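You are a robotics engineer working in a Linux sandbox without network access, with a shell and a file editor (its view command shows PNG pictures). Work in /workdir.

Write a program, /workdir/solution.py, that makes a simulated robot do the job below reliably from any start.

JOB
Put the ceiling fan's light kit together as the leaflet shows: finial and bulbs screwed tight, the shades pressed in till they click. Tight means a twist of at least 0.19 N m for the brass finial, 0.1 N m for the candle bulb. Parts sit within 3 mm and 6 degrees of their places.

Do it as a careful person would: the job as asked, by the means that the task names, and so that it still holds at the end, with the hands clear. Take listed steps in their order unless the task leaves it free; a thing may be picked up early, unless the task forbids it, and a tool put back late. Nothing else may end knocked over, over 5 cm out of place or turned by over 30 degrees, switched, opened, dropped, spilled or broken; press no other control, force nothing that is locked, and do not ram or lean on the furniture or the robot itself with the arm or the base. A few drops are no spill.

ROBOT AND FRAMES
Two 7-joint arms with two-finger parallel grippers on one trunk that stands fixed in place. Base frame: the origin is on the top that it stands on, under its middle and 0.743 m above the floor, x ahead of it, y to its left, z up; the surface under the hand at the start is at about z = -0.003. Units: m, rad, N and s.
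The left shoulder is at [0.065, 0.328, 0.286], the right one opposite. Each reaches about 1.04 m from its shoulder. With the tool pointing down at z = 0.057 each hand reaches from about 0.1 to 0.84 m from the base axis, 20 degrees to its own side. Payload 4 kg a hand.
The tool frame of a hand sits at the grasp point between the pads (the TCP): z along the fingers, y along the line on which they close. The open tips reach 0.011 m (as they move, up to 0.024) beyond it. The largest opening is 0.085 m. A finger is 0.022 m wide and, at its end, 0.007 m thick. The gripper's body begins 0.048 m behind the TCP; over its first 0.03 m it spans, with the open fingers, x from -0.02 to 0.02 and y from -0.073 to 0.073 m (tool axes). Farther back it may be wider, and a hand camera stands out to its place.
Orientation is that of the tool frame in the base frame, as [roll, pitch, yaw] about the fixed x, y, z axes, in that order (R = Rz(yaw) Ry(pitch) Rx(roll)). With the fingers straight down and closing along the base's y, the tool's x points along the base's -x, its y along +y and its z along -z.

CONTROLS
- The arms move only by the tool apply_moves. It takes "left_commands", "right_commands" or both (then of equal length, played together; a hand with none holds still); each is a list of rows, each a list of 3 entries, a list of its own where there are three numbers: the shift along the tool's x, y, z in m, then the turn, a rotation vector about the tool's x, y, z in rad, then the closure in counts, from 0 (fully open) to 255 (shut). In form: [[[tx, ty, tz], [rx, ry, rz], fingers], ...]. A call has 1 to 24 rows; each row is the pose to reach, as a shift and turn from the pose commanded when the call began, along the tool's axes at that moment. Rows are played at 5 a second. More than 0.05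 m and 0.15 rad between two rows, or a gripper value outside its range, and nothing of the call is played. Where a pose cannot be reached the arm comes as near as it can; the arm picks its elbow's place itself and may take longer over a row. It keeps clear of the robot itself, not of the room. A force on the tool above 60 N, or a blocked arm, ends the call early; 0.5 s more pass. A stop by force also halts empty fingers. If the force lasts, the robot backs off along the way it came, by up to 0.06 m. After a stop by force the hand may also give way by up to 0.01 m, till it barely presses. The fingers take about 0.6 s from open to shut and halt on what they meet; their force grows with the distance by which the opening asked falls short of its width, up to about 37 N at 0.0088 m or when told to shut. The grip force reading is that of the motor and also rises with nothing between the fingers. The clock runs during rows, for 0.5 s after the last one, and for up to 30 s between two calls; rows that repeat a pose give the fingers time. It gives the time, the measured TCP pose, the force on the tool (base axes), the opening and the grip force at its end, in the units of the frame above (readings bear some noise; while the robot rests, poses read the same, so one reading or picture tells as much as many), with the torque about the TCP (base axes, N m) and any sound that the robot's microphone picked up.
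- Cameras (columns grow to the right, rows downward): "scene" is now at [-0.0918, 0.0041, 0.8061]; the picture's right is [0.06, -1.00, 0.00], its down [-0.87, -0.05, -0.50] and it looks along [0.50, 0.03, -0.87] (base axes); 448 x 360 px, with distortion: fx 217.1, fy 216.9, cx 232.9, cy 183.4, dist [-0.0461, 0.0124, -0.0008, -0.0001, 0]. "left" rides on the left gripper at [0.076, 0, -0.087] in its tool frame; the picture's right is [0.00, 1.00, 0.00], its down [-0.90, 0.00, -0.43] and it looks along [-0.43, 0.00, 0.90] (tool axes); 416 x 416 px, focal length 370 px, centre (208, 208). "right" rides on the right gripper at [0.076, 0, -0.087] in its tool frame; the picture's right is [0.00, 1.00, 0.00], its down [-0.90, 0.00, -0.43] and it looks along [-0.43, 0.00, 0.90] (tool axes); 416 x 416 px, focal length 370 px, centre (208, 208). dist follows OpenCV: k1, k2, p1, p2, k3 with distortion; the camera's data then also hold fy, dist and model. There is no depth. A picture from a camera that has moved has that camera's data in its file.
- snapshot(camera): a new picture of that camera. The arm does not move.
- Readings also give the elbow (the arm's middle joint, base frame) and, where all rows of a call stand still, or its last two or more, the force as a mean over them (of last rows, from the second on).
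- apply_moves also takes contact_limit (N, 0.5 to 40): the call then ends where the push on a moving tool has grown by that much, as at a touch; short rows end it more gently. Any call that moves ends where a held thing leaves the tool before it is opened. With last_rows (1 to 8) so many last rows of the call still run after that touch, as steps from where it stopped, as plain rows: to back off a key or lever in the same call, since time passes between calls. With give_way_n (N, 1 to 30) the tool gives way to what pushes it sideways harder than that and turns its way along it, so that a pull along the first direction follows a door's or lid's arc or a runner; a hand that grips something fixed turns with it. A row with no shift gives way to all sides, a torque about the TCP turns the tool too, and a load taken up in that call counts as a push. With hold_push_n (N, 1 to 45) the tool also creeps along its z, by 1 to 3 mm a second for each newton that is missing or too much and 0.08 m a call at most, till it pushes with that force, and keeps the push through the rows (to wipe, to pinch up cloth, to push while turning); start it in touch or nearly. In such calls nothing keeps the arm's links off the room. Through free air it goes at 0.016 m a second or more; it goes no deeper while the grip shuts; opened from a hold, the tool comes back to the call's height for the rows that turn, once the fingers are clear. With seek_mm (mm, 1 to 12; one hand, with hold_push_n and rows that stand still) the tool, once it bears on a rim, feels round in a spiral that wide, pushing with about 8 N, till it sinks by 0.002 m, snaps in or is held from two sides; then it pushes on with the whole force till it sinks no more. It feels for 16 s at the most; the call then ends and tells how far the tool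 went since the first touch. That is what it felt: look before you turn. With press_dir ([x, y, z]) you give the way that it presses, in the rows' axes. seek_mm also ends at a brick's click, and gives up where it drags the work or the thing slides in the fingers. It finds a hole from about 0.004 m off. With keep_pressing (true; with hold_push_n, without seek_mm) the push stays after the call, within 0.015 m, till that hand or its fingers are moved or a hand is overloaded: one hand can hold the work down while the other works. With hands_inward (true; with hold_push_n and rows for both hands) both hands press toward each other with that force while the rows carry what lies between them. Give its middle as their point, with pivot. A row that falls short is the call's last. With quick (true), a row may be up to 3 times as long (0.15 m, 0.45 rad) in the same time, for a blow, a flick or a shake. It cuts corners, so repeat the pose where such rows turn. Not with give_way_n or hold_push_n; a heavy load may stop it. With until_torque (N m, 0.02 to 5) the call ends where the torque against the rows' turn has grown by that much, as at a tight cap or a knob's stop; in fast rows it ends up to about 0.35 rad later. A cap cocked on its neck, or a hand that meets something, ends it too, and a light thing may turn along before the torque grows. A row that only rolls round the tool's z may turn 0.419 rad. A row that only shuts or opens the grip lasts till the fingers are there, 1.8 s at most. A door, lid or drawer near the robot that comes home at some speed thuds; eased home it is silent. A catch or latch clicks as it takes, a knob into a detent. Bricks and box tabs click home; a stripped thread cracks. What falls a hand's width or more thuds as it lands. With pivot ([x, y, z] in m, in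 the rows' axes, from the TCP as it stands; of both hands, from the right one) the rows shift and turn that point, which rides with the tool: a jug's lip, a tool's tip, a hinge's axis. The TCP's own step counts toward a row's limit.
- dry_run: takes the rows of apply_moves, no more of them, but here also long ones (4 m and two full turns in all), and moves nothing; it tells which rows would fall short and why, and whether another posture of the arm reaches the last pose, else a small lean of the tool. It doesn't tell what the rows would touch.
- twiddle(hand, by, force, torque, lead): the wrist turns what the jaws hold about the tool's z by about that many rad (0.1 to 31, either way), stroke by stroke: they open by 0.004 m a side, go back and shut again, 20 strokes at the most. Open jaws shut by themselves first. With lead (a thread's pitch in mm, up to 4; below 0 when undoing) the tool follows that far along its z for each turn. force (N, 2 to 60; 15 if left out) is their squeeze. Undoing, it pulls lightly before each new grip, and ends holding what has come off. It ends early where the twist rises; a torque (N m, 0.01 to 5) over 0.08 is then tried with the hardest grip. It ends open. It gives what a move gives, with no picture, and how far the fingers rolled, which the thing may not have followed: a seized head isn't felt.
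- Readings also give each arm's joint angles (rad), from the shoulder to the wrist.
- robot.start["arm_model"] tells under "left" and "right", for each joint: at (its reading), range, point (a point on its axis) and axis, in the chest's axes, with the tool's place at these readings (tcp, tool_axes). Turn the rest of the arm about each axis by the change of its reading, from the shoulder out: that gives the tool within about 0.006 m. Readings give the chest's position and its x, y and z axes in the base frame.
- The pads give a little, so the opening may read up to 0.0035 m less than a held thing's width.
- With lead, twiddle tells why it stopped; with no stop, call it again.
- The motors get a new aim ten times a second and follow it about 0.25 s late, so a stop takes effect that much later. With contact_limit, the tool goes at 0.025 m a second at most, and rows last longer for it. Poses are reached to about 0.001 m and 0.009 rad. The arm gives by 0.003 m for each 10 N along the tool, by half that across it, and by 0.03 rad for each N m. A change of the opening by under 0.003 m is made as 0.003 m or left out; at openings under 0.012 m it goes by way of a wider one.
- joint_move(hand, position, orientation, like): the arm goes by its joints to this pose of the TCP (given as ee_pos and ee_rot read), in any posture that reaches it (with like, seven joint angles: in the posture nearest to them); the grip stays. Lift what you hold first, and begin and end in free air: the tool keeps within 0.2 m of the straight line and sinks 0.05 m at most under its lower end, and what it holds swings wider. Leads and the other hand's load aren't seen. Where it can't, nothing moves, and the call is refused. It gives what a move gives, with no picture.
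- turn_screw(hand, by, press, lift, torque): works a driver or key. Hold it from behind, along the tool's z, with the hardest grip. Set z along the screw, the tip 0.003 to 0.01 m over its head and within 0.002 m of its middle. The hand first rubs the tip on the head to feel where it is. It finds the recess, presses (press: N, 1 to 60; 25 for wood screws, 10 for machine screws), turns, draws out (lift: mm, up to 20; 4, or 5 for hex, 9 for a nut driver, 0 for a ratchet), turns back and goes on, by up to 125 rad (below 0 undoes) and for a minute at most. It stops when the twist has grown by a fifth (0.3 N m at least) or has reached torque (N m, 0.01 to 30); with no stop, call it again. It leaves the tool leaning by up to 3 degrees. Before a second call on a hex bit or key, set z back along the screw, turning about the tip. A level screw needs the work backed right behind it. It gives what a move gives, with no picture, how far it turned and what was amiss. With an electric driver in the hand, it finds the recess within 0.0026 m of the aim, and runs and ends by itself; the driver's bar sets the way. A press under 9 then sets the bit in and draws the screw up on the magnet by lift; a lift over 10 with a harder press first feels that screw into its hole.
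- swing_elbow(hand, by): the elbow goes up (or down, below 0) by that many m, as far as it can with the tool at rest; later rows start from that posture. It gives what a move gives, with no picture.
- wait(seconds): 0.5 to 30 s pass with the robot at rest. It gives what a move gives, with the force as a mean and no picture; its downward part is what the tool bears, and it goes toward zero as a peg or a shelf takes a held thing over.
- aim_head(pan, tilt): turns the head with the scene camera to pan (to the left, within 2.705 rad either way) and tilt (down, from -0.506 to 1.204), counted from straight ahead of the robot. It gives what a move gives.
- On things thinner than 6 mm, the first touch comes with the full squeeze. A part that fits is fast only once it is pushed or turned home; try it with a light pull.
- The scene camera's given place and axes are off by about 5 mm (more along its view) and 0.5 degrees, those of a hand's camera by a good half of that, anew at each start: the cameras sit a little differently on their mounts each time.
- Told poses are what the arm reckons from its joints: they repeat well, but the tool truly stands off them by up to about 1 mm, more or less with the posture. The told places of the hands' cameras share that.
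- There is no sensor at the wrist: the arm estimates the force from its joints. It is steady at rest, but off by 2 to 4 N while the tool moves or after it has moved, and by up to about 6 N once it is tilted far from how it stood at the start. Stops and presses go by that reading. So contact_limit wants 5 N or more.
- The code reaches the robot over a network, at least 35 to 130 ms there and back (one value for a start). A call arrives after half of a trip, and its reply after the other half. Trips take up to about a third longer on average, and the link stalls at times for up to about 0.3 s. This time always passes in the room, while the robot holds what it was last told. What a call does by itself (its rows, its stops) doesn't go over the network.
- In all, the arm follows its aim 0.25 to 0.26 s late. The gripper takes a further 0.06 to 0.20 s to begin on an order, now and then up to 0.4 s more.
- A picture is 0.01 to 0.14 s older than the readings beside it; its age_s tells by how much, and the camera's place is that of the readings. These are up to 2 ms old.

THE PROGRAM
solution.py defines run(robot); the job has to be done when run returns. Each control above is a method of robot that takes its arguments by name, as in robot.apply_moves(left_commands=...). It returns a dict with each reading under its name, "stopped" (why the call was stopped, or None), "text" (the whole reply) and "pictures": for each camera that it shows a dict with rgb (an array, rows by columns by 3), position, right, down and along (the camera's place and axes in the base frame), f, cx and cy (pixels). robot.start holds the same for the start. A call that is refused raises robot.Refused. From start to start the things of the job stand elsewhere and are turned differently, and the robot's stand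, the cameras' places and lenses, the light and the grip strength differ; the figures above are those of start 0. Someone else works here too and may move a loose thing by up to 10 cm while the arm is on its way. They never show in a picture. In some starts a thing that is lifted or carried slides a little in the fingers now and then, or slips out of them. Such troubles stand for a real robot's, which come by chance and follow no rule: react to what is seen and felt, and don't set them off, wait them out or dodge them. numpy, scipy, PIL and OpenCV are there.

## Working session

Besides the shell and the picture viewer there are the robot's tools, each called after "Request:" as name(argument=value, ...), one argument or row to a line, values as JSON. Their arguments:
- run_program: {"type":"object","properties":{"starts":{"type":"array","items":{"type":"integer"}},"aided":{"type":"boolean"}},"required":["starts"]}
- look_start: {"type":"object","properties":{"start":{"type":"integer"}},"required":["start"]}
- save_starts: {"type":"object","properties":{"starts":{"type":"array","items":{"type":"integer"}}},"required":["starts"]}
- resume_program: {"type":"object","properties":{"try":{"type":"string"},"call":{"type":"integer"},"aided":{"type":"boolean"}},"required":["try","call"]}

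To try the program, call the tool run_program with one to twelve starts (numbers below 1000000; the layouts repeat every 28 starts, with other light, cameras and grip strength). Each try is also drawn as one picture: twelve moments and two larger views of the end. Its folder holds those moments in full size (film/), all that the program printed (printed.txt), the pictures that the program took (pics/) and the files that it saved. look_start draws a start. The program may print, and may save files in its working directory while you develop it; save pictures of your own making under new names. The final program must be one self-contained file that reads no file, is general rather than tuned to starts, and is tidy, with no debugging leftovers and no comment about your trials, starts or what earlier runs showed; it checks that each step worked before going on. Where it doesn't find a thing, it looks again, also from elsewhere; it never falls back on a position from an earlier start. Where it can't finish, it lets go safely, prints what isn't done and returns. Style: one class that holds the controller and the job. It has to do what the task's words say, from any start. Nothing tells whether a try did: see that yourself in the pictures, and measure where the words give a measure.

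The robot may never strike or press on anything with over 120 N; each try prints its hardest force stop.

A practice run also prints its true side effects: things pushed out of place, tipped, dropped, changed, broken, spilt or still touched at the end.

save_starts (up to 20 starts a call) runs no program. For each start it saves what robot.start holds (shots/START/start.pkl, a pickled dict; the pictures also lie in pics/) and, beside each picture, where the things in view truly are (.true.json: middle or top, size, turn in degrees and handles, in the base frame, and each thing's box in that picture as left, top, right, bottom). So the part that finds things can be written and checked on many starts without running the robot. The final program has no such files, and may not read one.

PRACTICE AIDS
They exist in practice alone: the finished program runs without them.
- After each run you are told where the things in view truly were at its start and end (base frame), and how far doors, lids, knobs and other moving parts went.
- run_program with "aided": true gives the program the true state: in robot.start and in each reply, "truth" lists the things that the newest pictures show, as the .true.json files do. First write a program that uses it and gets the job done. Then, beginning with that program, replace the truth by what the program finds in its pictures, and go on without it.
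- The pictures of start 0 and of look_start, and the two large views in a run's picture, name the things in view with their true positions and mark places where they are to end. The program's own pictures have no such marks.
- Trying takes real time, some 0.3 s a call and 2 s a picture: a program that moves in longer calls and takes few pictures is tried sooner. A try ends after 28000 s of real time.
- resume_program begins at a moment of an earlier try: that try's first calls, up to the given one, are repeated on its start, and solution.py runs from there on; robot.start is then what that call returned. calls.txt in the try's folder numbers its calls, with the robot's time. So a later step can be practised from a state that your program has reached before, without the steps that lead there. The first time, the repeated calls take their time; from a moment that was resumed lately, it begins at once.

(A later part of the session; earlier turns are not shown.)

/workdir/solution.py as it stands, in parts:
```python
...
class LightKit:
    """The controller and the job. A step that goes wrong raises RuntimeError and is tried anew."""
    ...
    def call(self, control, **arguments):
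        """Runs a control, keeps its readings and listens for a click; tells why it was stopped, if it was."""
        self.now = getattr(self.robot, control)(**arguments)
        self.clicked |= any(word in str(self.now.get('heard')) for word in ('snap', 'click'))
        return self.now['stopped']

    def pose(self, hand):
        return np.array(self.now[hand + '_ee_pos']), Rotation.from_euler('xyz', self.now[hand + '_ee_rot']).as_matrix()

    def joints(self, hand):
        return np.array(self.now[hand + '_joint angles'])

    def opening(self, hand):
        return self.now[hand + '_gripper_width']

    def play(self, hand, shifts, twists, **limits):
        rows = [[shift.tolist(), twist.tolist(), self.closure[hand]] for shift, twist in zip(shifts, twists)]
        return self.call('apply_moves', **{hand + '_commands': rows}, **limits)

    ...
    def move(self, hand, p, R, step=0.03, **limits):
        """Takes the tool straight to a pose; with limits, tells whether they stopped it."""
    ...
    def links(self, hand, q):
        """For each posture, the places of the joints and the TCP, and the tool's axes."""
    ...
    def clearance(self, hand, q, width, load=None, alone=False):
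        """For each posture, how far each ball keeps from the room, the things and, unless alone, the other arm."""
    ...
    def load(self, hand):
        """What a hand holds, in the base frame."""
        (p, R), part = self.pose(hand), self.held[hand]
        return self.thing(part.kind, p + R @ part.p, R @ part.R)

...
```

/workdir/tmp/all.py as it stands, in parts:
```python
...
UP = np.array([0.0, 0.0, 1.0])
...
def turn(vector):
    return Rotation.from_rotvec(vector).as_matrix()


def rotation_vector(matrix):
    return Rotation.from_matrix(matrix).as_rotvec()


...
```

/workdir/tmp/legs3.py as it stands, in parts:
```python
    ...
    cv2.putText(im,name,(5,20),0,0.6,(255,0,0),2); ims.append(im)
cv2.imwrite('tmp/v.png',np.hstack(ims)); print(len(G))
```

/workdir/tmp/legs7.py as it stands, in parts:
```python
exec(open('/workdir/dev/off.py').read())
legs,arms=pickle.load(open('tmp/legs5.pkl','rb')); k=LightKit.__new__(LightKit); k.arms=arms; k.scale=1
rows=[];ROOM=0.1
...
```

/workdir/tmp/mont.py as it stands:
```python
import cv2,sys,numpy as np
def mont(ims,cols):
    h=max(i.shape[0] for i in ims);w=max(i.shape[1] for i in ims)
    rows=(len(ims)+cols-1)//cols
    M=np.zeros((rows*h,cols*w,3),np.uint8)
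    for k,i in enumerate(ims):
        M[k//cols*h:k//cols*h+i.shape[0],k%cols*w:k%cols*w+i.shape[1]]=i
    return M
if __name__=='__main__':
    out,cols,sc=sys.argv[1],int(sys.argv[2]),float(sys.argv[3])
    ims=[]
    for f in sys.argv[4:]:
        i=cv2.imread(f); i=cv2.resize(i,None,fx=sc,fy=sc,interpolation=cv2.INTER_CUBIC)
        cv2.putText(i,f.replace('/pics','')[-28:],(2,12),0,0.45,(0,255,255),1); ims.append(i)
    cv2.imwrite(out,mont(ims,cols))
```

```bash
cd /workdir && ls runs/054_start280/state*.pkl | tr '\n' ' '; cat src/*.py > solution.py; cat >> solution.py <<'E'

import pickle
def run(robot):
    k = LightKit.__new__(LightKit); vars(k).update(pickle.load(open('/workdir/tmp/s280.pkl', 'rb'))); k.robot, k.now = robot, robot.start
    rng = np.random.default_rng(1); h = 'left'; log = []
    def leg(goal):
        a = k.joints(h); j, R = k.links(h, goal[None])
        k.call('wait', seconds=0.5); t0 = k.now['t']
        try:
            s = k.call('joint_move', hand=h, position=j[0, 7].tolist(), like=goal.tolist(), orientation=Rotation.from_matrix(R[0]).as_euler('xyz').tolist())
            log.append(dict(a=a, b=goal, ref=False, dt=k.now['t'] - t0, end=k.joints(h), w=k.opening(h), s=s, text=k.now['text']))
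        except robot.Refused as e:
            log.append(dict(a=a, b=goal, ref=True, w=k.opening(h), text=str(e)))
        pickle.dump(log, open('log.pkl', 'wb'))
    p, R = k.pose(h); k.move(h, p + [0.03, 0.05, 0.25], R)
    leg(np.array([-0.2, 0.0, 0, 1.6, 0, 1.3, 0]))
    for i in range(130):
        for _ in range(500):
            g = np.array([rng.uniform(-0.7, 0.3), rng.uniform(-0.1, 0.5), 0, rng.uniform(1.2, 1.9), rng.uniform(-1.8, 1.8), rng.uniform(-0.9, 1.6), rng.uniform(-2.5, 2.5)])
            g = k.joints(h) + rng.choice([0.3, 0.6, 1]) * (g - k.joints(h))
            q = np.linspace(k.joints(h), g, 15); tcp = k.links(h, q)[0][:, 7]
            sinks = min(tcp[0, 2], tcp[-1, 2]) - tcp[:, 2].min()
            strays = np.linalg.norm(tcp - np.linspace(tcp[0], tcp[-1], 15), axis=1).max()
            if sinks < 0.03 and strays < 0.15 and tcp[:, 2].min() > 0.36 and tcp[:, 2].max() < 0.7 and abs(g[5]) > 0.3 and k.clearance(h, q, 0.03).min() > 0.02: break
        leg(g)
    print(len(log), sum(l['ref'] for l in log), k.opening(h))
E
python3 - <<'E'
import glob,shutil
st=sorted(int(f.split('state')[-1][:-4]) for f in glob.glob('/workdir/runs/054_start280/state*.pkl'))
n=max(s for s in st if s<=255); print(n); shutil.copy(f'/workdir/runs/054_start280/state{n}.pkl','/workdir/tmp/s280.pkl')
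E
```

```text
runs/054_start280/state110.pkl runs/054_start280/state168.pkl runs/054_start280/state203.pkl runs/054_start280/state240.pkl runs/054_start280/state267.pkl runs/054_start280/state300.pkl runs/054_start280/state338.pkl runs/054_start280/state373.pkl runs/054_start280/state39.pkl runs/054_start280/state412.pkl runs/054_start280/state424.pkl runs/054_start280/state457.pkl runs/054_start280/state473.pkl runs/054_start280/state509.pkl runs/054_start280/state546.pkl runs/054_start280/state559.pkl runs/054_start280/state597.pkl runs/054_start280/state609.pkl runs/054_start280/state646.pkl runs/054_start280/state658.pkl runs/054_start280/state696.pkl runs/054_start280/state73.pkl 240
```

Request:
resume_program(
  try="054_start280",
  call=255,
)

```text
start 280: the program ran to its end; ended at 1362 s after 263 calls; force stops 0; side effects: none; picture: runs/055_start280/film.png
truly, at the start (base frame, m): fan light fitter middle [0.435, 0.011, 0.037], turned 92.0 degrees; brass centre cover middle [0.293, 0.255, 0.013], turned 175.0 degrees; brass finial middle [0.177, 0.279, 0.013], turned 144.0 degrees; candle bulb middle [0.205, 0.163, 0.017], turned 116.0 degrees; candle bulb middle [0.201, 0.024, 0.012], turned 24.0 degrees; candle bulb middle [0.22, 0.2, 0.044], turned 175.0 degrees; candle bulb middle [0.245, 0.123, 0.018], turned -149.0 degrees; amber tulip shade middle [0.866, 0.186, 0.042], turned 103.0 degrees; amber tulip shade middle [0.721, 0.211, 0.042], turned 172.0 degrees; amber tulip shade middle [0.838, 0.039, 0.042], turned 129.0 degrees; amber tulip shade middle [0.705, 0.094, 0.042], turned 172.0 degrees; fan light leaflet middle [0.412, -0.238, 0.13], turned 175.0 degrees; bulb board middle [0.252, 0.183, 0.008],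 turned 175.0 degrees
truly, at the end (base frame, m): fan light fitter middle [0.434, 0.012, 0.037], turned 90.0 degrees; brass centre cover middle [0.434, 0.011, 0.053], turned 143.0 degrees; brass finial middle [0.434, 0.012, 0.08], turned 103.0 degrees; candle bulb middle [0.205, 0.163, 0.018], turned 115.0 degrees; candle bulb middle [0.119, 0.011, 0.012], turned 25.0 degrees; candle bulb middle [0.496, 0.074, 0.084], turned -105.0 degrees; candle bulb middle [0.245, 0.123, 0.018], turned -149.0 degrees; amber tulip shade middle [0.866, 0.186, 0.042], turned 103.0 degrees; amber tulip shade middle [0.721, 0.211, 0.042], turned 172.0 degrees; amber tulip shade middle [0.838, 0.039, 0.042], turned 129.0 degrees; amber tulip shade middle [0.705, 0.094, 0.042], turned 172.0 degrees; keep carton short first flap middle [0.397, -0.547, 0.153], turned to 182.5 degrees (shut 0.0, open 190.0); keep carton long front flap middle [0.223, -0.738, 0.203], turned to 132.6 degrees (shut 0.0, open 190.0)
truly, parts that move: keep carton short first flap turns from 0 (shut) to 190 (open) degrees: 182.5 at the start, 182.5 to 182.5 on the way, 182.5 at the end; keep carton long front flap turns from 0 (shut) to 190 (open) degrees: 132.6 at the start, 132.6 to 132.6 on the way, 132.6 at the end
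131 2 0.0435
```

```bash
cd /workdir && sed -i "s/    rng = np.random.default_rng(1); h = 'left'; log = \[\]/    rng = np.random.default_rng(1); h = 'left'; log = []; k.closure[h] = 255/" solution.py && grep -c "k.closure\[h\] = 255" solution.py
```

```text
1
```

Request:
resume_program(
  try="054_start280",
  call=255,
)

```text
start 280: the simulator could not run this start; take another
```

Request:
resume_program(
  try="054_start280",
  call=255,
)

```text
start 280: the program ran to its end; ended at 1312 s after 263 calls; force stops 0; side effects: fanlight bulb1 is still touched; picture: runs/057_start280/film.png
truly, at the start (base frame, m): fan light fitter middle [0.435, 0.011, 0.037], turned 92.0 degrees; brass centre cover middle [0.293, 0.255, 0.013], turned 175.0 degrees; brass finial middle [0.177, 0.279, 0.013], turned 144.0 degrees; candle bulb middle [0.205, 0.163, 0.017], turned 116.0 degrees; candle bulb middle [0.201, 0.024, 0.012], turned 24.0 degrees; candle bulb middle [0.22, 0.2, 0.044], turned 175.0 degrees; candle bulb middle [0.245, 0.123, 0.018], turned -149.0 degrees; amber tulip shade middle [0.866, 0.186, 0.042], turned 103.0 degrees; amber tulip shade middle [0.721, 0.211, 0.042], turned 172.0 degrees; amber tulip shade middle [0.838, 0.039, 0.042], turned 129.0 degrees; amber tulip shade middle [0.705, 0.094, 0.042], turned 172.0 degrees; fan light leaflet middle [0.412, -0.238, 0.13], turned 175.0 degrees; bulb board middle [0.252, 0.183, 0.008], turned 175.0 degrees
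truly, at the end (base frame, m): fan light fitter middle [0.434, 0.012, 0.037], turned 90.0 degrees; brass centre cover middle [0.434, 0.011, 0.053], turned 143.0 degrees; brass finial middle [0.434, 0.012, 0.08], turned 103.0 degrees; candle bulb middle [0.205, 0.163, 0.018], turned 115.0 degrees; candle bulb middle [0.594, 0.65, 0.394], turned 88.0 degrees; candle bulb middle [0.496, 0.074, 0.084], turned -105.0 degrees; candle bulb middle [0.245, 0.123, 0.018], turned -149.0 degrees; amber tulip shade middle [0.866, 0.186, 0.042], turned 103.0 degrees; amber tulip shade middle [0.721, 0.211, 0.042], turned 172.0 degrees; amber tulip shade middle [0.838, 0.039, 0.042], turned 129.0 degrees; amber tulip shade middle [0.705, 0.094, 0.042], turned 172.0 degrees; keep carton short first flap middle [0.397, -0.547, 0.153], turned to 182.5 degrees (shut 0.0, open 190.0); keep carton long front flap middle [0.223, -0.738, 0.203], turned to 132.6 degrees (shut 0.0, open 190.0)
truly, parts that move: keep carton short first flap turns from 0 (shut) to 190 (open) degrees: 182.5 at the start, 182.5 to 182.5 on the way, 182.5 at the end; keep carton long front flap turns from 0 (shut) to 190 (open) degrees: 132.6 at the start, 132.6 to 132.6 on the way, 132.6 at the end
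131 8 0.0288
```

```bash
cd /workdir && cat > tmp/x1.py <<'E'
exec(open('/workdir/dev/off.py').read())
k=LightKit.__new__(LightKit); vars(k).update(pickle.load(open('tmp/s280.pkl','rb')))
np.set_printoptions(precision=1)
for run in sys.argv[1:]:
    log=pickle.load(open(f'runs/{run}_start280/log.pkl','rb')); print(run); E=[]
    for i,l in enumerate(log):
        b=l['b'] if l['ref'] else l['end']
        qq=np.linspace(l['a'],b,61); j,R=k.links('left',qq); tcp=j[:,7]; d=np.abs(l['a']-b)
        ln=np.linalg.norm(np.diff(tcp,axis=0),axis=1).sum()
        ex=None if l['ref'] else l['dt']-0.82-max(2.57*d[:4].max(),2.89*d[4:].max(),3.7*ln)
        up0=R[0].T@UP; tilt=np.arccos(np.clip((R@up0)[:,2],-1,1))
        rv=rotation_vector(R[0].T@R[-1]); sl=R[0]@turn(np.outer(np.linspace(0,1,61),rv))
        devi=max(np.linalg.norm(rotation_vector(a.T@c)) for a,c in zip(sl,R))
        rot=sum(np.linalg.norm(rotation_vector(R[i].T@R[i+1])) for i in range(60))
        if ex is not None: E.append(ex)
        if ex is None or ex>0.6 or np.abs(b-l['b']).max()>0.3 or tilt.max()>1.4: print(i,'REF ' if ex is None else '%+.1f'%ex,l['a'],l['b'],'dq %.1f tilt %.1f/%.1f dev %.2f rot %.1f end %.2f'%(d.max(),tilt.max(),tilt[-1],devi,rot,np.abs(b-l['b']).max()))
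    print(np.percentile(E,[0,10,50,90,100]))
print(log[3]['text'][:300])
E
python3 tmp/x1.py 055 057
```

```text
055
4 +0.1 [-0.2  0.2 -0.   1.3  1.2  0.8 -0.3] [-0.   0.2 -0.   1.6 -0.5  0.6 -0.2] dq 1.7 tilt 1.7/1.7 dev 0.13 rot 1.7 end 0.03
5 -0.1 [-0.1  0.2 -0.   1.6 -0.5  0.6 -0.2] [-0.1  0.3 -0.   1.4  0.5  0.7  0.8] dq 1.0 tilt 1.5/1.5 dev 0.11 rot 1.9 end 0.02
9 +0.0 [-0.   0.1 -0.   1.5 -0.7  0.9  1.5] [-0.3  0.1 -0.   1.3 -0.8  0.4 -0.6] dq 2.1 tilt 1.7/1.7 dev 0.22 rot 2.3 end 0.02
14 -0.1 [ 0.   0.3  0.   1.6 -1.   0.4 -1. ] [-0.2  0.2  0.   1.5 -0.3  0.3  0. ] dq 1.0 tilt 1.6/1.6 dev 0.06 rot 1.6 end 0.03
24 REF  [ 0.   0.1  0.1  1.5 -0.2  0.5 -0.8] [-0.6  0.3  0.   1.7  0.4 -0.8 -0.4] dq 1.3 tilt 1.4/1.4 dev 0.09 rot 1.4 end 0.00
29 -0.1 [ 0.2  0.2  0.1  1.6 -0.3  0.7 -1.6] [-0.5  0.1  0.   1.6  0.2  0.3 -0.4] dq 1.2 tilt 1.4/1.4 dev 0.18 rot 1.5 end 0.12
42 +0.1 [-0.1  0.1  0.   1.6 -0.7  0.6  0.3] [-0.1  0.   0.   1.7 -0.2  0.3  1.4] dq 1.1 tilt 1.5/1.5 dev 0.04 rot 1.6 end 0.03
43 +0.1 [-0.1  0.  -0.   1.7 -0.1  0.3  1.3] [-0.2  0.1 -0.   1.4 -0.5  0.8 -0.9] dq 2.2 tilt 2.1/2.1 dev 0.07 rot 2.6 end 0.14
73 -0.1 [-0.4  0.1  0.1  1.8 -0.8 -0.3  2.2] [-0.7  0.2  0.   1.6  1.4  0.4 -2.1] dq 4.3 tilt 2.0/2.0 dev 0.39 rot 2.4 end 0.04
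79 +0.0 [-0.2  0.1 -0.   1.5  0.6  1.   0.7] [ 0.   0.1 -0.   1.4 -0.8  0.8 -0.5] dq 1.4 tilt 1.8/1.8 dev 0.27 rot 2.3 end 0.07
92 +0.0 [-0.2  0.1  0.2  1.6  0.7  1.1  0.2] [-0.3  0.2  0.   1.5  1.2  1.5  1.6] dq 1.4 tilt 1.4/1.4 dev 0.11 rot 1.6 end 0.08
93 -0.0 [-0.3  0.1  0.1  1.5  1.2  1.5  1.6] [-0.3  0.3  0.   1.6  0.5  0.3 -0.1] dq 1.8 tilt 2.1/2.1 dev 0.30 rot 2.3 end 0.01
95 +0.1 [-0.4  0.2 -0.   1.5  0.1  0.4 -0.2] [-0.4  0.   0.   1.7  1.7 -0.3  0.3] dq 1.6 tilt 1.9/1.9 dev 0.13 rot 2.2 end 0.01
97 -0.1 [ 0.2  0.4  0.   1.5  1.  -0.3  2. ] [-0.   0.3  0.   1.4 -0.6  0.4  2.1] dq 1.5 tilt 1.4/1.4 dev 0.19 rot 1.6 end 0.04
101 -0.0 [-0.2  0.2  0.1  1.6  0.8  0.7  0.2] [-0.5  0.2  0.   1.4  1.6  0.5  2. ] dq 1.8 tilt 2.1/2.1 dev 0.19 rot 2.3 end 0.03
103 -0.0 [-0.5  0.2  0.   1.5  1.4  0.5  1.6] [-0.1  0.3  0.   1.8 -1.5  0.4 -2.4] dq 3.9 tilt 2.2/0.9 dev 3.09 rot 6.6 end 0.02
104 +0.0 [-0.1  0.3 -0.   1.8 -1.5  0.4 -2.3] [-0.4  0.1 -0.   1.8 -1.   0.4 -0.1] dq 2.3 tilt 2.1/2.1 dev 0.14 rot 2.7 end 0.03
106 +0.0 [-0.5  0.2  0.   1.6  0.3  0.3 -1. ] [-0.3  0.3  0.   1.7  1.4  0.8  0.5] dq 1.5 tilt 2.2/2.2 dev 0.06 rot 2.7 end 0.00
111 +0.0 [-0.2  0.2  0.   1.6  0.4  0.3  0.4] [-0.2  0.1  0.   1.6  0.3  0.4 -1.3] dq 1.6 tilt 1.5/1.5 dev 0.04 rot 1.7 end 0.10
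116 -0.1 [ 0.1  0.1 -0.   1.5  0.4  0.5 -0.1] [-0.7  0.1  0.   1.7 -0.6  0.6 -0.7] dq 1.0 tilt 1.4/1.4 dev 0.12 rot 1.9 end 0.02
118 -0.0 [-0.1  0.3  0.   1.7 -1.1  0.5  0. ] [-0.2  0.3  0.   1.7 -1.5 -0.8 -2.3] dq 2.4 tilt 1.9/1.9 dev 0.43 rot 3.1 end 0.02
120 -0.1 [-0.3  0.2  0.   1.6 -1.  -0.4 -1.7] [-0.1  0.1  0.   1.6  0.6  0.7  0.4] dq 2.1 tilt 2.6/2.3 dev 3.13 rot 3.7 end 0.05
128 -0.0 [-0.6  0.  -0.1  1.5 -0.9  0.6 -0.5] [-0.3  0.  -0.1  1.4  0.5  0.7 -0.1] dq 1.3 tilt 1.7/1.7 dev 0.04 rot 1.7 end 0.08
129 REF  [-0.4  0.  -0.1  1.4  0.5  0.8 -0.1] [-0.2  0.1  0.   1.7  0.4 -0.4 -0.9] dq 1.1 tilt 1.2/1.2 dev 0.09 rot 1.2 end 0.00
[-0.2 -0.1  0.   0.1  0.6]
057
4 +0.1 [-0.2  0.2 -0.   1.3  1.2  0.8 -0.3] [-0.   0.2 -0.   1.6 -0.5  0.6 -0.2] dq 1.7 tilt 1.7/1.7 dev 0.13 rot 1.7 end 0.01
5 +1.4 [-0.   0.2 -0.   1.6 -0.5  0.6 -0.2] [-0.1  0.3 -0.   1.4  0.5  0.7  0.8] dq 1.0 tilt 1.5/1.5 dev 0.11 rot 1.9 end 0.04
9 +0.1 [-0.   0.1 -0.1  1.5 -0.7  0.9  1.5] [-0.3  0.1 -0.   1.3 -0.8  0.5 -0.6] dq 2.1 tilt 1.7/1.7 dev 0.23 rot 2.3 end 0.08
13 +0.8 [-0.3  0.2 -0.   1.6 -0.3  0.6 -0.4] [ 0.   0.3 -0.   1.6 -1.   0.4 -1. ] dq 0.7 tilt 1.2/1.2 dev 0.08 rot 1.2 end 0.02
14 +1.2 [-0.   0.3 -0.   1.6 -1.   0.4 -1. ] [-0.2  0.2 -0.   1.5 -0.3  0.3  0. ] dq 1.0 tilt 1.6/1.6 dev 0.06 rot 1.6 end 0.03
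24 REF  [-0.   0.1  0.1  1.5 -0.2  0.5 -0.8] [-0.6  0.3  0.   1.7  0.4 -0.8 -0.4] dq 1.3 tilt 1.4/1.4 dev 0.09 rot 1.4 end 0.00
29 +0.0 [ 0.1  0.2  0.   1.5 -0.3  0.7 -1.6] [-0.5  0.1  0.   1.6  0.2  0.3 -0.4] dq 1.2 tilt 1.4/1.4 dev 0.18 rot 1.5 end 0.11
42 +0.5 [-0.1  0.1  0.   1.6 -0.7  0.6  0.3] [-0.1  0.   0.   1.7 -0.2  0.3  1.4] dq 1.1 tilt 1.5/1.5 dev 0.04 rot 1.6 end 0.01
43 +3.1 [-0.1  0.   0.   1.7 -0.2  0.3  1.3] [-0.2  0.1  0.   1.4 -0.5  0.8 -0.9] dq 2.2 tilt 2.1/2.1 dev 0.07 rot 2.6 end 0.01
66 +1.3 [ 0.1  0.1 -0.   1.7  0.9 -0.7 -1.8] [ 0.1  0.2 -0.   1.5  1.1  0.4 -1.2] dq 1.1 tilt 1.0/1.0 dev 0.06 rot 1.3 end 0.07
71 REF  [-0.   0.1 -0.   1.7 -0.6  0.8  0.8] [-0.3  0.2  0.   1.8 -1.5 -0.5  2.4] dq 1.6 tilt 1.0/1.0 dev 0.44 rot 1.6 end 0.00
75 -0.1 [-0.1  0.1 -0.   1.6 -0.2  0.8  1.3] [-0.7  0.2  0.   1.6  1.4  0.4 -2.1] dq 3.5 tilt 1.4/1.4 dev 0.48 rot 2.7 end 0.05
81 REF  [-0.2  0.1 -0.   1.5  0.6  1.   0.7] [ 0.   0.1 -0.   1.4 -0.8  0.8 -0.5] dq 1.4 tilt 1.8/1.8 dev 0.26 rot 2.3 end 0.00
94 +0.2 [-0.2  0.1  0.1  1.6  0.7  1.1  0.2] [-0.3  0.2  0.   1.5  1.2  1.5  1.6] dq 1.4 tilt 1.4/1.4 dev 0.11 rot 1.6 end 0.05
95 +2.4 [-0.3  0.2  0.1  1.5  1.2  1.5  1.6] [-0.3  0.3  0.   1.6  0.5  0.3 -0.1] dq 1.8 tilt 2.1/2.1 dev 0.30 rot 2.3 end 0.01
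97 REF  [-0.4  0.2  0.   1.5  0.1  0.4 -0.2] [-0.4  0.   0.   1.7  1.7 -0.3  0.3] dq 1.6 tilt 1.9/1.9 dev 0.13 rot 2.2 end 0.00
99 REF  [-0.4  0.2 -0.   1.6  0.2  0.4  0.3] [ 0.2  0.4  0.   1.5  1.  -0.3  2. ] dq 1.7 tilt 2.1/2.1 dev 0.29 rot 2.9 end 0.00
107 REF  [-0.3  0.2 -0.1  1.5 -0.1  0.6  1.1] [-0.5  0.2  0.   1.7 -1.1 -0.7 -1.8] dq 3.0 tilt 2.4/2.3 dev 3.11 rot 4.1 end 0.00
108 +2.4 [-0.3  0.2 -0.1  1.5 -0.1  0.6  1.1] [-0.5  0.2  0.   1.4  1.6  0.5  2. ] dq 1.7 tilt 2.3/2.3 dev 0.22 rot 2.5 end 0.02
110 REF  [-0.5  0.2  0.   1.5  1.4  0.5  1.6] [-0.1  0.3  0.   1.8 -1.5  0.4 -2.4] dq 4.0 tilt 2.2/0.9 dev 3.09 rot 6.6 end 0.00
113 +1.2 [-0.6  0.1  0.   1.5  0.8  0.3 -0.4] [-0.3  0.3  0.   1.7  1.4  0.8  0.5] dq 0.8 tilt 1.6/1.6 dev 0.04 rot 1.7 end 0.04
118 +0.2 [-0.3  0.2 -0.   1.6  0.4  0.3  0.3] [-0.2  0.1 -0.   1.6  0.3  0.4 -1.3] dq 1.6 tilt 1.5/1.5 dev 0.04 rot 1.7 end 0.10
123 +0.0 [ 0.1  0.1 -0.   1.5  0.4  0.5 -0.1] [-0.7  0.1  0.   1.7 -0.6  0.6 -0.7] dq 1.0 tilt 1.4/1.4 dev 0.12 rot 1.9 end 0.07
125 REF  [-0.1  0.3  0.   1.7 -1.1  0.5  0. ] [-0.2  0.3  0.   1.7 -1.5 -0.8 -2.3] dq 2.4 tilt 1.9/1.9 dev 0.43 rot 3.1 end 0.00
[-0.1 -0.1  0.   0.3  3.1]
t: 769.9
left_ee_pos: [0.6319, 0.6371, 0.6527]
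left_ee_rot: [-1.847, -0.6, -0.518]
left_ft_force: [1.5, -0.8, -0.7]
left_moment: [0.43, -0.05, 0.47]
left_gripper_width: 0.0296
left_grasp_force: 80.8
left_joint angles: [-0.194, 0.183, -0.009, 1.316, 1.159, 0.764, -0.262]
left_elbow: [0.1339, 0.35, 0.
```

```bash
cd /workdir && cat src/*.py > solution.py; cat >> solution.py <<'E'

import pickle
def run(robot):
    k = LightKit.__new__(LightKit); vars(k).update(pickle.load(open('/workdir/tmp/s280.pkl', 'rb'))); k.robot, k.now = robot, robot.start
    rng = np.random.default_rng(1); h = 'left'; log = []; log2 = []; k.closure[h] = 255
    def leg(goal):
        a = k.joints(h); j, R = k.links(h, goal[None]); t0 = k.now['t']
        try:
            s = k.call('joint_move', hand=h, position=j[0, 7].tolist(), like=goal.tolist(), orientation=Rotation.from_matrix(R[0]).as_euler('xyz').tolist())
            log.append(dict(a=a, b=goal, ref=False, dt=k.now['t'] - t0, end=k.joints(h), w=k.opening(h), s=s, text=k.now['text']))
        except robot.Refused as e:
            log.append(dict(a=a, b=goal, ref=True, w=k.opening(h), text=str(e)))
        pickle.dump(log, open('log.pkl', 'wb'))
    def small(g):
        n = int(np.ceil(np.abs(g - k.joints(h)).max() / 0.45))
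        for q in np.linspace(k.joints(h), g, n + 1)[1:]: leg(q)
    def rows(g):
        a = k.joints(h); j, R = k.links(h, np.linspace(a, g, 41)); tcp = j[:, 7]
        n = int(np.ceil(40 * max(np.linalg.norm(np.diff(tcp, axis=0), axis=1).max() / 0.04, max(np.linalg.norm(rotation_vector(R[i].T @ R[i + 1])) for i in range(40)) / 0.1)))
        Q = np.linspace(a, g, n + 1)[1:]; out = []
        for q in np.array_split(Q, int(np.ceil(n / 6))):
            j, R = k.links(h, q); p, A = k.pose(h); t0 = k.now['t']
            try: s = k.play(h, (j[:, 7] - p) @ A, rotation_vector(A.T @ R))
            except robot.Refused as e: s = 'REF' + str(e)
            out.append((q[-1], k.joints(h), s, k.now['t'] - t0, len(q), np.linalg.norm(k.pose(h)[0] - j[-1, 7]), np.linalg.norm(rotation_vector(k.pose(h)[1].T @ R[-1]))))
            if s: break
        log2.append((a, g, out)); pickle.dump(log2, open('log2.pkl', 'wb'))
    p, R = k.pose(h); k.move(h, p + [0.03, 0.05, 0.25], R)
    leg(np.array([-0.2, 0.0, 0, 1.6, 0, 1.3, 0]))
    old = pickle.load(open('/workdir/runs/057_start280/log.pkl', 'rb'))
    for i in (5, 14, 24, 43, 66, 71, 81, 95, 97, 99, 107, 108, 110, 113, 125):
        a = old[i]['a'] * [1, 1, 0, 1, 1, 1, 1]
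        small(a); small(old[i]['b']); small(a); rows(old[i]['b'])
    print(len(log), sum(l['ref'] for l in log), k.opening(h))
E
cat > tmp/x2.py <<'E'
import pickle,sys,numpy as np
np.set_printoptions(precision=1,suppress=True,linewidth=200)
for a,g,out in pickle.load(open(f'runs/{sys.argv[1]}_start280/log2.pkl','rb')):
    print(a,g,'->',out[-1][1],'dev',np.array([np.abs(o[0]-o[1]).max() for o in out]),'slow %.1f'%sum(o[3]-0.2*o[4]-0.6 for o in out),'err %.0f %.2f'%(1e3*max(o[5] for o in out),max(o[6] for o in out)),(out[-1][2] or '')[:80])
E
```

```text
(no output)
```

Request:
resume_program(
  try="054_start280",
  call=255,
)

```text
start 280: the program ran to its end; ended at 1272 s after 266 calls; force stops 0; side effects: fanlight bulb1 on the floor; picture: runs/058_start280/film.png
truly, at the start (base frame, m): fan light fitter middle [0.435, 0.011, 0.037], turned 92.0 degrees; brass centre cover middle [0.293, 0.255, 0.013], turned 175.0 degrees; brass finial middle [0.177, 0.279, 0.013], turned 144.0 degrees; candle bulb middle [0.205, 0.163, 0.017], turned 116.0 degrees; candle bulb middle [0.201, 0.024, 0.012], turned 24.0 degrees; candle bulb middle [0.22, 0.2, 0.044], turned 175.0 degrees; candle bulb middle [0.245, 0.123, 0.018], turned -149.0 degrees; amber tulip shade middle [0.866, 0.186, 0.042], turned 103.0 degrees; amber tulip shade middle [0.721, 0.211, 0.042], turned 172.0 degrees; amber tulip shade middle [0.838, 0.039, 0.042], turned 129.0 degrees; amber tulip shade middle [0.705, 0.094, 0.042], turned 172.0 degrees; fan light leaflet middle [0.412, -0.238, 0.13], turned 175.0 degrees; bulb board middle [0.252, 0.183, 0.008], turned 175.0 degrees
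truly, at the end (base frame, m): fan light fitter middle [0.434, 0.012, 0.037], turned 90.0 degrees; brass centre cover middle [0.434, 0.011, 0.053], turned 143.0 degrees; brass finial middle [0.434, 0.012, 0.08], turned 103.0 degrees; candle bulb middle [0.205, 0.163, 0.018], turned 115.0 degrees; candle bulb middle [-0.431, 0.431, -0.728], turned 177.0 degrees; candle bulb middle [0.496, 0.074, 0.084], turned -105.0 degrees; candle bulb middle [0.245, 0.123, 0.018], turned -149.0 degrees; amber tulip shade middle [0.866, 0.186, 0.042], turned 103.0 degrees; amber tulip shade middle [0.721, 0.211, 0.042], turned 172.0 degrees; amber tulip shade middle [0.838, 0.039, 0.042], turned 129.0 degrees; amber tulip shade middle [0.705, 0.094, 0.042], turned 172.0 degrees; keep carton short first flap middle [0.397, -0.547, 0.153], turned to 182.5 degrees (shut 0.0, open 190.0); keep carton long front flap middle [0.223, -0.738, 0.203], turned to 132.6 degrees (shut 0.0, open 190.0)
truly, parts that move: keep carton short first flap turns from 0 (shut) to 190 (open) degrees: 182.5 at the start, 182.5 to 182.5 on the way, 182.5 at the end; keep carton long front flap turns from 0 (shut) to 190 (open) degrees: 132.6 at the start, 132.6 to 132.6 on the way, 132.6 at the end
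192 0 0.0
```

```bash
cd /workdir && python3 tmp/x1.py 058 | head -30; python3 tmp/x2.py 058; python3 - <<'E'
import pickle,numpy as np
log=pickle.load(open('/workdir/runs/058_start280/log.pkl','rb'))
w=np.array([l['w'] for l in log]); i=np.argmax(w<0.01); print(i,w[max(i-12,0):i+1])
for l in log[i-2:i+1]: print(l['a'],l['b'],l['end'],l['dt'],l['s'])
print([ (i,l['s']) for i,l in enumerate(log) if l['s']])
E
```

```text
058
66 +0.6 [ 0.4  0.2  0.8  1.9 -1.6 -0.3  2.4] [ 0.3  0.2  0.6  1.8 -1.2 -0.1  2. ] dq 0.4 tilt 0.1/0.1 dev 0.02 rot 0.3 end 0.05
75 +0.8 [-0.   0.1 -0.1  1.4 -0.8  0.8 -0.5] [-0.1  0.1 -0.1  1.4 -0.5  0.9 -0.2] dq 0.3 tilt 0.6/0.6 dev 0.02 rot 0.6 end 0.03
79 +1.0 [-0.1  0.1 -0.1  1.4 -0.8  0.8 -0.5] [-0.1  0.1 -0.1  1.4 -0.4  0.9 -0.1] dq 0.4 tilt 0.7/0.7 dev 0.02 rot 0.7 end 0.01
113 +0.8 [ 0.5  0.4  0.3  1.5  1.  -0.4  1.9] [ 0.2  0.3  0.2  1.5  0.6 -0.1  1.6] dq 0.3 tilt 0.6/0.6 dev 0.02 rot 0.8 end 0.08
124 +0.9 [-0.4  0.2 -0.   1.7 -1.  -0.5 -1.4] [-0.4  0.2 -0.   1.7 -0.8 -0.3 -1. ] dq 0.4 tilt 0.5/0.5 dev 0.01 rot 0.6 end 0.05
[-0.2 -0.1 -0.   0.2  1. ]
t: 763.4
left_ee_pos: [0.6753, 0.3369, 0.3826]
left_ee_rot: [2.983, -0.71, 0.14]
left_ft_force: [1.7, 0.2, 0.8]
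left_moment: [0.18, -0.1, -0.04]
left_gripper_width: 0.0291
left_grasp_force: 80.5
left_joint angles: [-0.03, 0.257, 0.054, 1.566, -0.229, 0.614, 0.134]
left_elbow: [0.167, 0.3391, 0.6931]
[-0.1  0.2 -0.1  1.6 -0.5  0.5 -0.2] [-0.1  0.3 -0.   1.4  0.5  0.7  0.8] -> [-0.1  0.3  0.1  1.4  0.4  0.7  0.8] dev [0.  0.  0.1 0.1] slow 0.0 err 1 0.01 
[-0.   0.3 -0.   1.6 -1.   0.4 -1. ] [-0.2  0.2 -0.   1.5 -0.3  0.3  0. ] -> [-0.1  0.2  0.   1.5 -0.3  0.3  0. ] dev [0. 0. 0.] slow 0.4 err 1 0.01 
[-0.   0.1 -0.   1.5 -0.2  0.5 -0.8] [-0.6  0.3  0.   1.7  0.4 -0.8 -0.4] -> [-0.6  0.3 -0.   1.7  0.4 -0.8 -0.3] dev [0.1 0.1 0. ] slow 0.1 err 1 0.01 
[-0.2  0.  -0.1  1.6 -0.1  0.3  1.3] [-0.2  0.1  0.   1.4 -0.5  0.8 -0.9] -> [-0.2  0.   0.1  1.4 -0.5  0.8 -0.9] dev [0.  0.  0.  0.1 0.1] slow -0.0 err 1 0.01 
[ 0.1  0.1 -0.   1.7  0.9 -0.7 -1.8] [ 0.1  0.2 -0.   1.5  1.1  0.4 -1.2] -> [-0.   0.3 -0.2  1.5  1.1  0.4 -1.3] dev [0.  0.2 0.2] slow 0.1 err 1 0.01 
[ 0.1  0.1  0.1  1.7 -0.6  0.8  0.8] [-0.3  0.2  0.   1.8 -1.5 -0.5  2.4] -> [ 0.4  0.2  0.8  1.9 -1.6 -0.3  2.4] dev [0.  0.1 0.6 0.8] slow 1.1 err 2 0.01 
[-0.2  0.1  0.   1.5  0.6  1.   0.7] [ 0.   0.1 -0.   1.4 -0.8  0.8 -0.5] -> [-0.1  0.1 -0.1  1.4 -0.8  0.8 -0.5] dev [0.  0.1 0.1 0.1] slow 0.8 err 1 0.01 
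[-0.3  0.2  0.   1.5  1.2  1.5  1.6] [-0.3  0.3  0.   1.6  0.5  0.3 -0.1] -> [-0.3  0.3  0.   1.6  0.5  0.3 -0.1] dev [0. 0. 0. 0. 0.] slow 0.5 err 1 0.01 
[-0.4  0.2 -0.   1.5  0.1  0.4 -0.2] [-0.4  0.   0.   1.7  1.7 -0.3  0.3] -> [-0.8  0.1 -0.4  1.7  1.7 -0.3  0.3] dev [0.1 0.2 0.4 0.4] slow 0.4 err 1 0.01 
[-0.4  0.2  0.   1.6  0.2  0.4  0.3] [ 0.2  0.4  0.   1.5  1.  -0.3  2. ] -> [ 0.5  0.4  0.3  1.5  1.  -0.4  1.9] dev [0.1 0.2 0.3 0.3 0.3] slow 1.2 err 1 0.01 
[-0.3  0.2 -0.1  1.5 -0.1  0.6  1.1] [-0.5  0.2  0.   1.7 -1.1 -0.7 -1.8] -> [-0.9  0.2 -0.6  1.7 -1.1 -0.8 -1.7] dev [0.  0.1 0.2 0.3 0.5 0.5 0.6] slow 0.3 err 1 0.01 
[-0.3  0.2 -0.   1.5 -0.1  0.6  1.1] [-0.5  0.2  0.   1.4  1.6  0.5  2. ] -> [-0.2  0.2  0.3  1.4  1.5  0.5  2. ] dev [0.1 0.1 0.2 0.2 0.3] slow 0.3 err 1 0.01 
[-0.5  0.2  0.   1.5  1.4  0.5  1.7] [-0.1  0.3  0.   1.8 -1.5  0.4 -2.4] -> [-0.1  0.3 -0.1  1.8 -1.5  0.4 -2.4] dev [0.  0.  0.  0.  0.1 0.1 0.1 0.1 0.1 0.1 0.1 0.1] slow 0.2 err 1 0.01 
[-0.6  0.1  0.   1.5  0.8  0.3 -0.4] [-0.3  0.3  0.   1.7  1.4  0.8  0.5] -> [-0.3  0.3  0.   1.7  1.4  0.8  0.5] dev [0. 0. 0.] slow 0.1 err 2 0.01 
[-0.1  0.3 -0.   1.7 -1.1  0.5  0. ] [-0.2  0.3  0.   1.7 -1.5 -0.8 -2.3] -> [-0.4  0.3 -0.2  1.7 -1.5 -0.8 -2.3] dev [0.1 0.2 0.3 0.3 0.3 0.2] slow 0.2 err 1 0.01 
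142 [0.0272 0.0272 0.0272 0.0272 0.0272 0.0272 0.0272 0.0259 0.0256 0.0256
 0.0256 0.0256 0.    ]
[-0.454  0.176 -0.007  1.47   1.162  0.534  1.777] [-0.50044436  0.18333522  0.          1.43957602  1.58478225  0.51471869
  2.00063072] [-0.447  0.182  0.07   1.442  1.573  0.497  1.997] 2.099999999999909 None
[-0.447  0.182  0.07   1.442  1.573  0.497  1.997] [-0.40675  0.17675  0.0525   1.466    1.14225  0.52775  1.784  ] [-0.443  0.178  0.007  1.463  1.157  0.539  1.78 ] 2.1000000000001364 None
[-0.443  0.178  0.007  1.463  1.157  0.539  1.78 ] [-0.3665  0.1715  0.035   1.49    0.7115  0.5585  1.571 ] [-0.382  0.175  0.021  1.485  0.831  0.559  1.588] 1.7999999999999545 stopped (left hand): the held thing left the tool; the commanded pose is now the measured one
[(142, 'stopped (left hand): the held thing left the tool; the commanded pose is now the measured one')]
```

```bash
cd /workdir; cat > tmp/legs8.py <<'E'
exec(open('/workdir/dev/off.py').read())
legs,arms=pickle.load(open('tmp/legs5.pkl','rb')); k=LightKit.__new__(LightKit); k.arms=arms; k.scale=1
im=np.full((700,1400,3),255,np.uint8); Z=[]
for l in legs:
    if l['held'] is None or l['ref']: continue
    tcp=k.links(l['h'],np.linspace(l['a'],l['end'],21))[0][:,7]; Z.append(tcp[:,2].max())
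    c={'bulb':(0,0,255),'shade':(0,160,255),'cover':(255,0,0),'finial':(0,160,0)}[l['held'].kind]
    cv2.polylines(im,[np.int32(np.column_stack([350-tcp[:,1]*500,620-tcp[:,0]*500]))],False,c)
    cv2.polylines(im,[np.int32(np.column_stack([1050-tcp[:,1]*500,620-tcp[:,2]*800]))],False,c)
for v in np.arange(-0.6,1.01,0.2):
    cv2.putText(im,'%.1f'%v,(int(340-v*500),690),0,0.4,(0,0,0)); cv2.putText(im,'%.1f'%v,(2,int(624-v*500)),0,0.4,(0,0,0)); cv2.putText(im,'%.1f'%v,(712,int(624-v*800)),0,0.4,(0,0,0))
cv2.imwrite('tmp/v.png',im); print(np.histogram(Z,np.arange(0,0.75,0.05)))
E
python3 tmp/legs8.py
```

```text
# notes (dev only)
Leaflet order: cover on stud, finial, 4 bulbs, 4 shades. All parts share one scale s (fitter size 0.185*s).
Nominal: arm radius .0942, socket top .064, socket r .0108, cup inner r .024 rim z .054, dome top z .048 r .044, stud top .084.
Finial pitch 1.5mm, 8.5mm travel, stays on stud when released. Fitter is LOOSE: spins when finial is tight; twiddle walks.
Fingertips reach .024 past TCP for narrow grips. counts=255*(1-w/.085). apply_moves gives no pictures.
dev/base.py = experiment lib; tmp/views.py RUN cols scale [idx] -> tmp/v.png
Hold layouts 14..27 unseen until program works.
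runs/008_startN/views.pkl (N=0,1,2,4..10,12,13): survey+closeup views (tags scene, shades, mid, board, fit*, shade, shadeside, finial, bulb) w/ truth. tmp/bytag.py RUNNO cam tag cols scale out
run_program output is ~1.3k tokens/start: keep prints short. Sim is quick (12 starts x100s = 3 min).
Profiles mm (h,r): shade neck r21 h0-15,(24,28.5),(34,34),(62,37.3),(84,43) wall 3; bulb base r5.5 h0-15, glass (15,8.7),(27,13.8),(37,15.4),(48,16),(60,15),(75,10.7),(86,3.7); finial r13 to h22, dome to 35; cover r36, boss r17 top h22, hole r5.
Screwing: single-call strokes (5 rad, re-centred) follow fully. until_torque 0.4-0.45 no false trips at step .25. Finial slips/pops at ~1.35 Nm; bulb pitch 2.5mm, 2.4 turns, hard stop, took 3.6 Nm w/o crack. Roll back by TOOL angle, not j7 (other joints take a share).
Shade pinch (tool tilted 14deg w/ flare, TCP at rim height-2mm, mid-wall r=.0385*s/.984) holds upright; width reads .0041. Seated centre z .082 (s .984, table -.002); on cup rim .092. 29 N via inner-side pinch didn't tip fitter.
Sounds come as reply['heard'] (e.g. 'thud'). 'left_mean force' key exists for still rows. Rows are relative to COMMANDED pose (kept between calls unless stopped); after a press commanded is deeper than measured.
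One-sided pinch press up to 44 N: NO click, no retention (1 mm reversible step at 19 N).
SHADE CLICK: release shade, press both sides of rim with fingertips (opening .076 at s=.984, vertical, TCP z .1377 at touch, rim z .1235) -> heard 'snap' at 23 N, 1 mm step. ~1.8 N per mm commanded.
Straight-poke capture only ~1-1.5 mm for cover/finial/bulb. Rim->seated depth: cover 34mm, finial 5mm, bulb 8.3mm. Released on rim => falls (floor!). Fitter didn't tip at 48 N on a socket (self-locking by finger friction).
(array([  0,   9,  66,  91, 166, 122,  46,  20,   7,  13,  11,   4,   0,   2]), array([0.  , 0.05, 0.1 , 0.15, 0.2 , 0.25, 0.3 , 0.35, 0.4 , 0.45, 0.5 , 0.55, 0.6 , 0.65, 0.7 ]))
```

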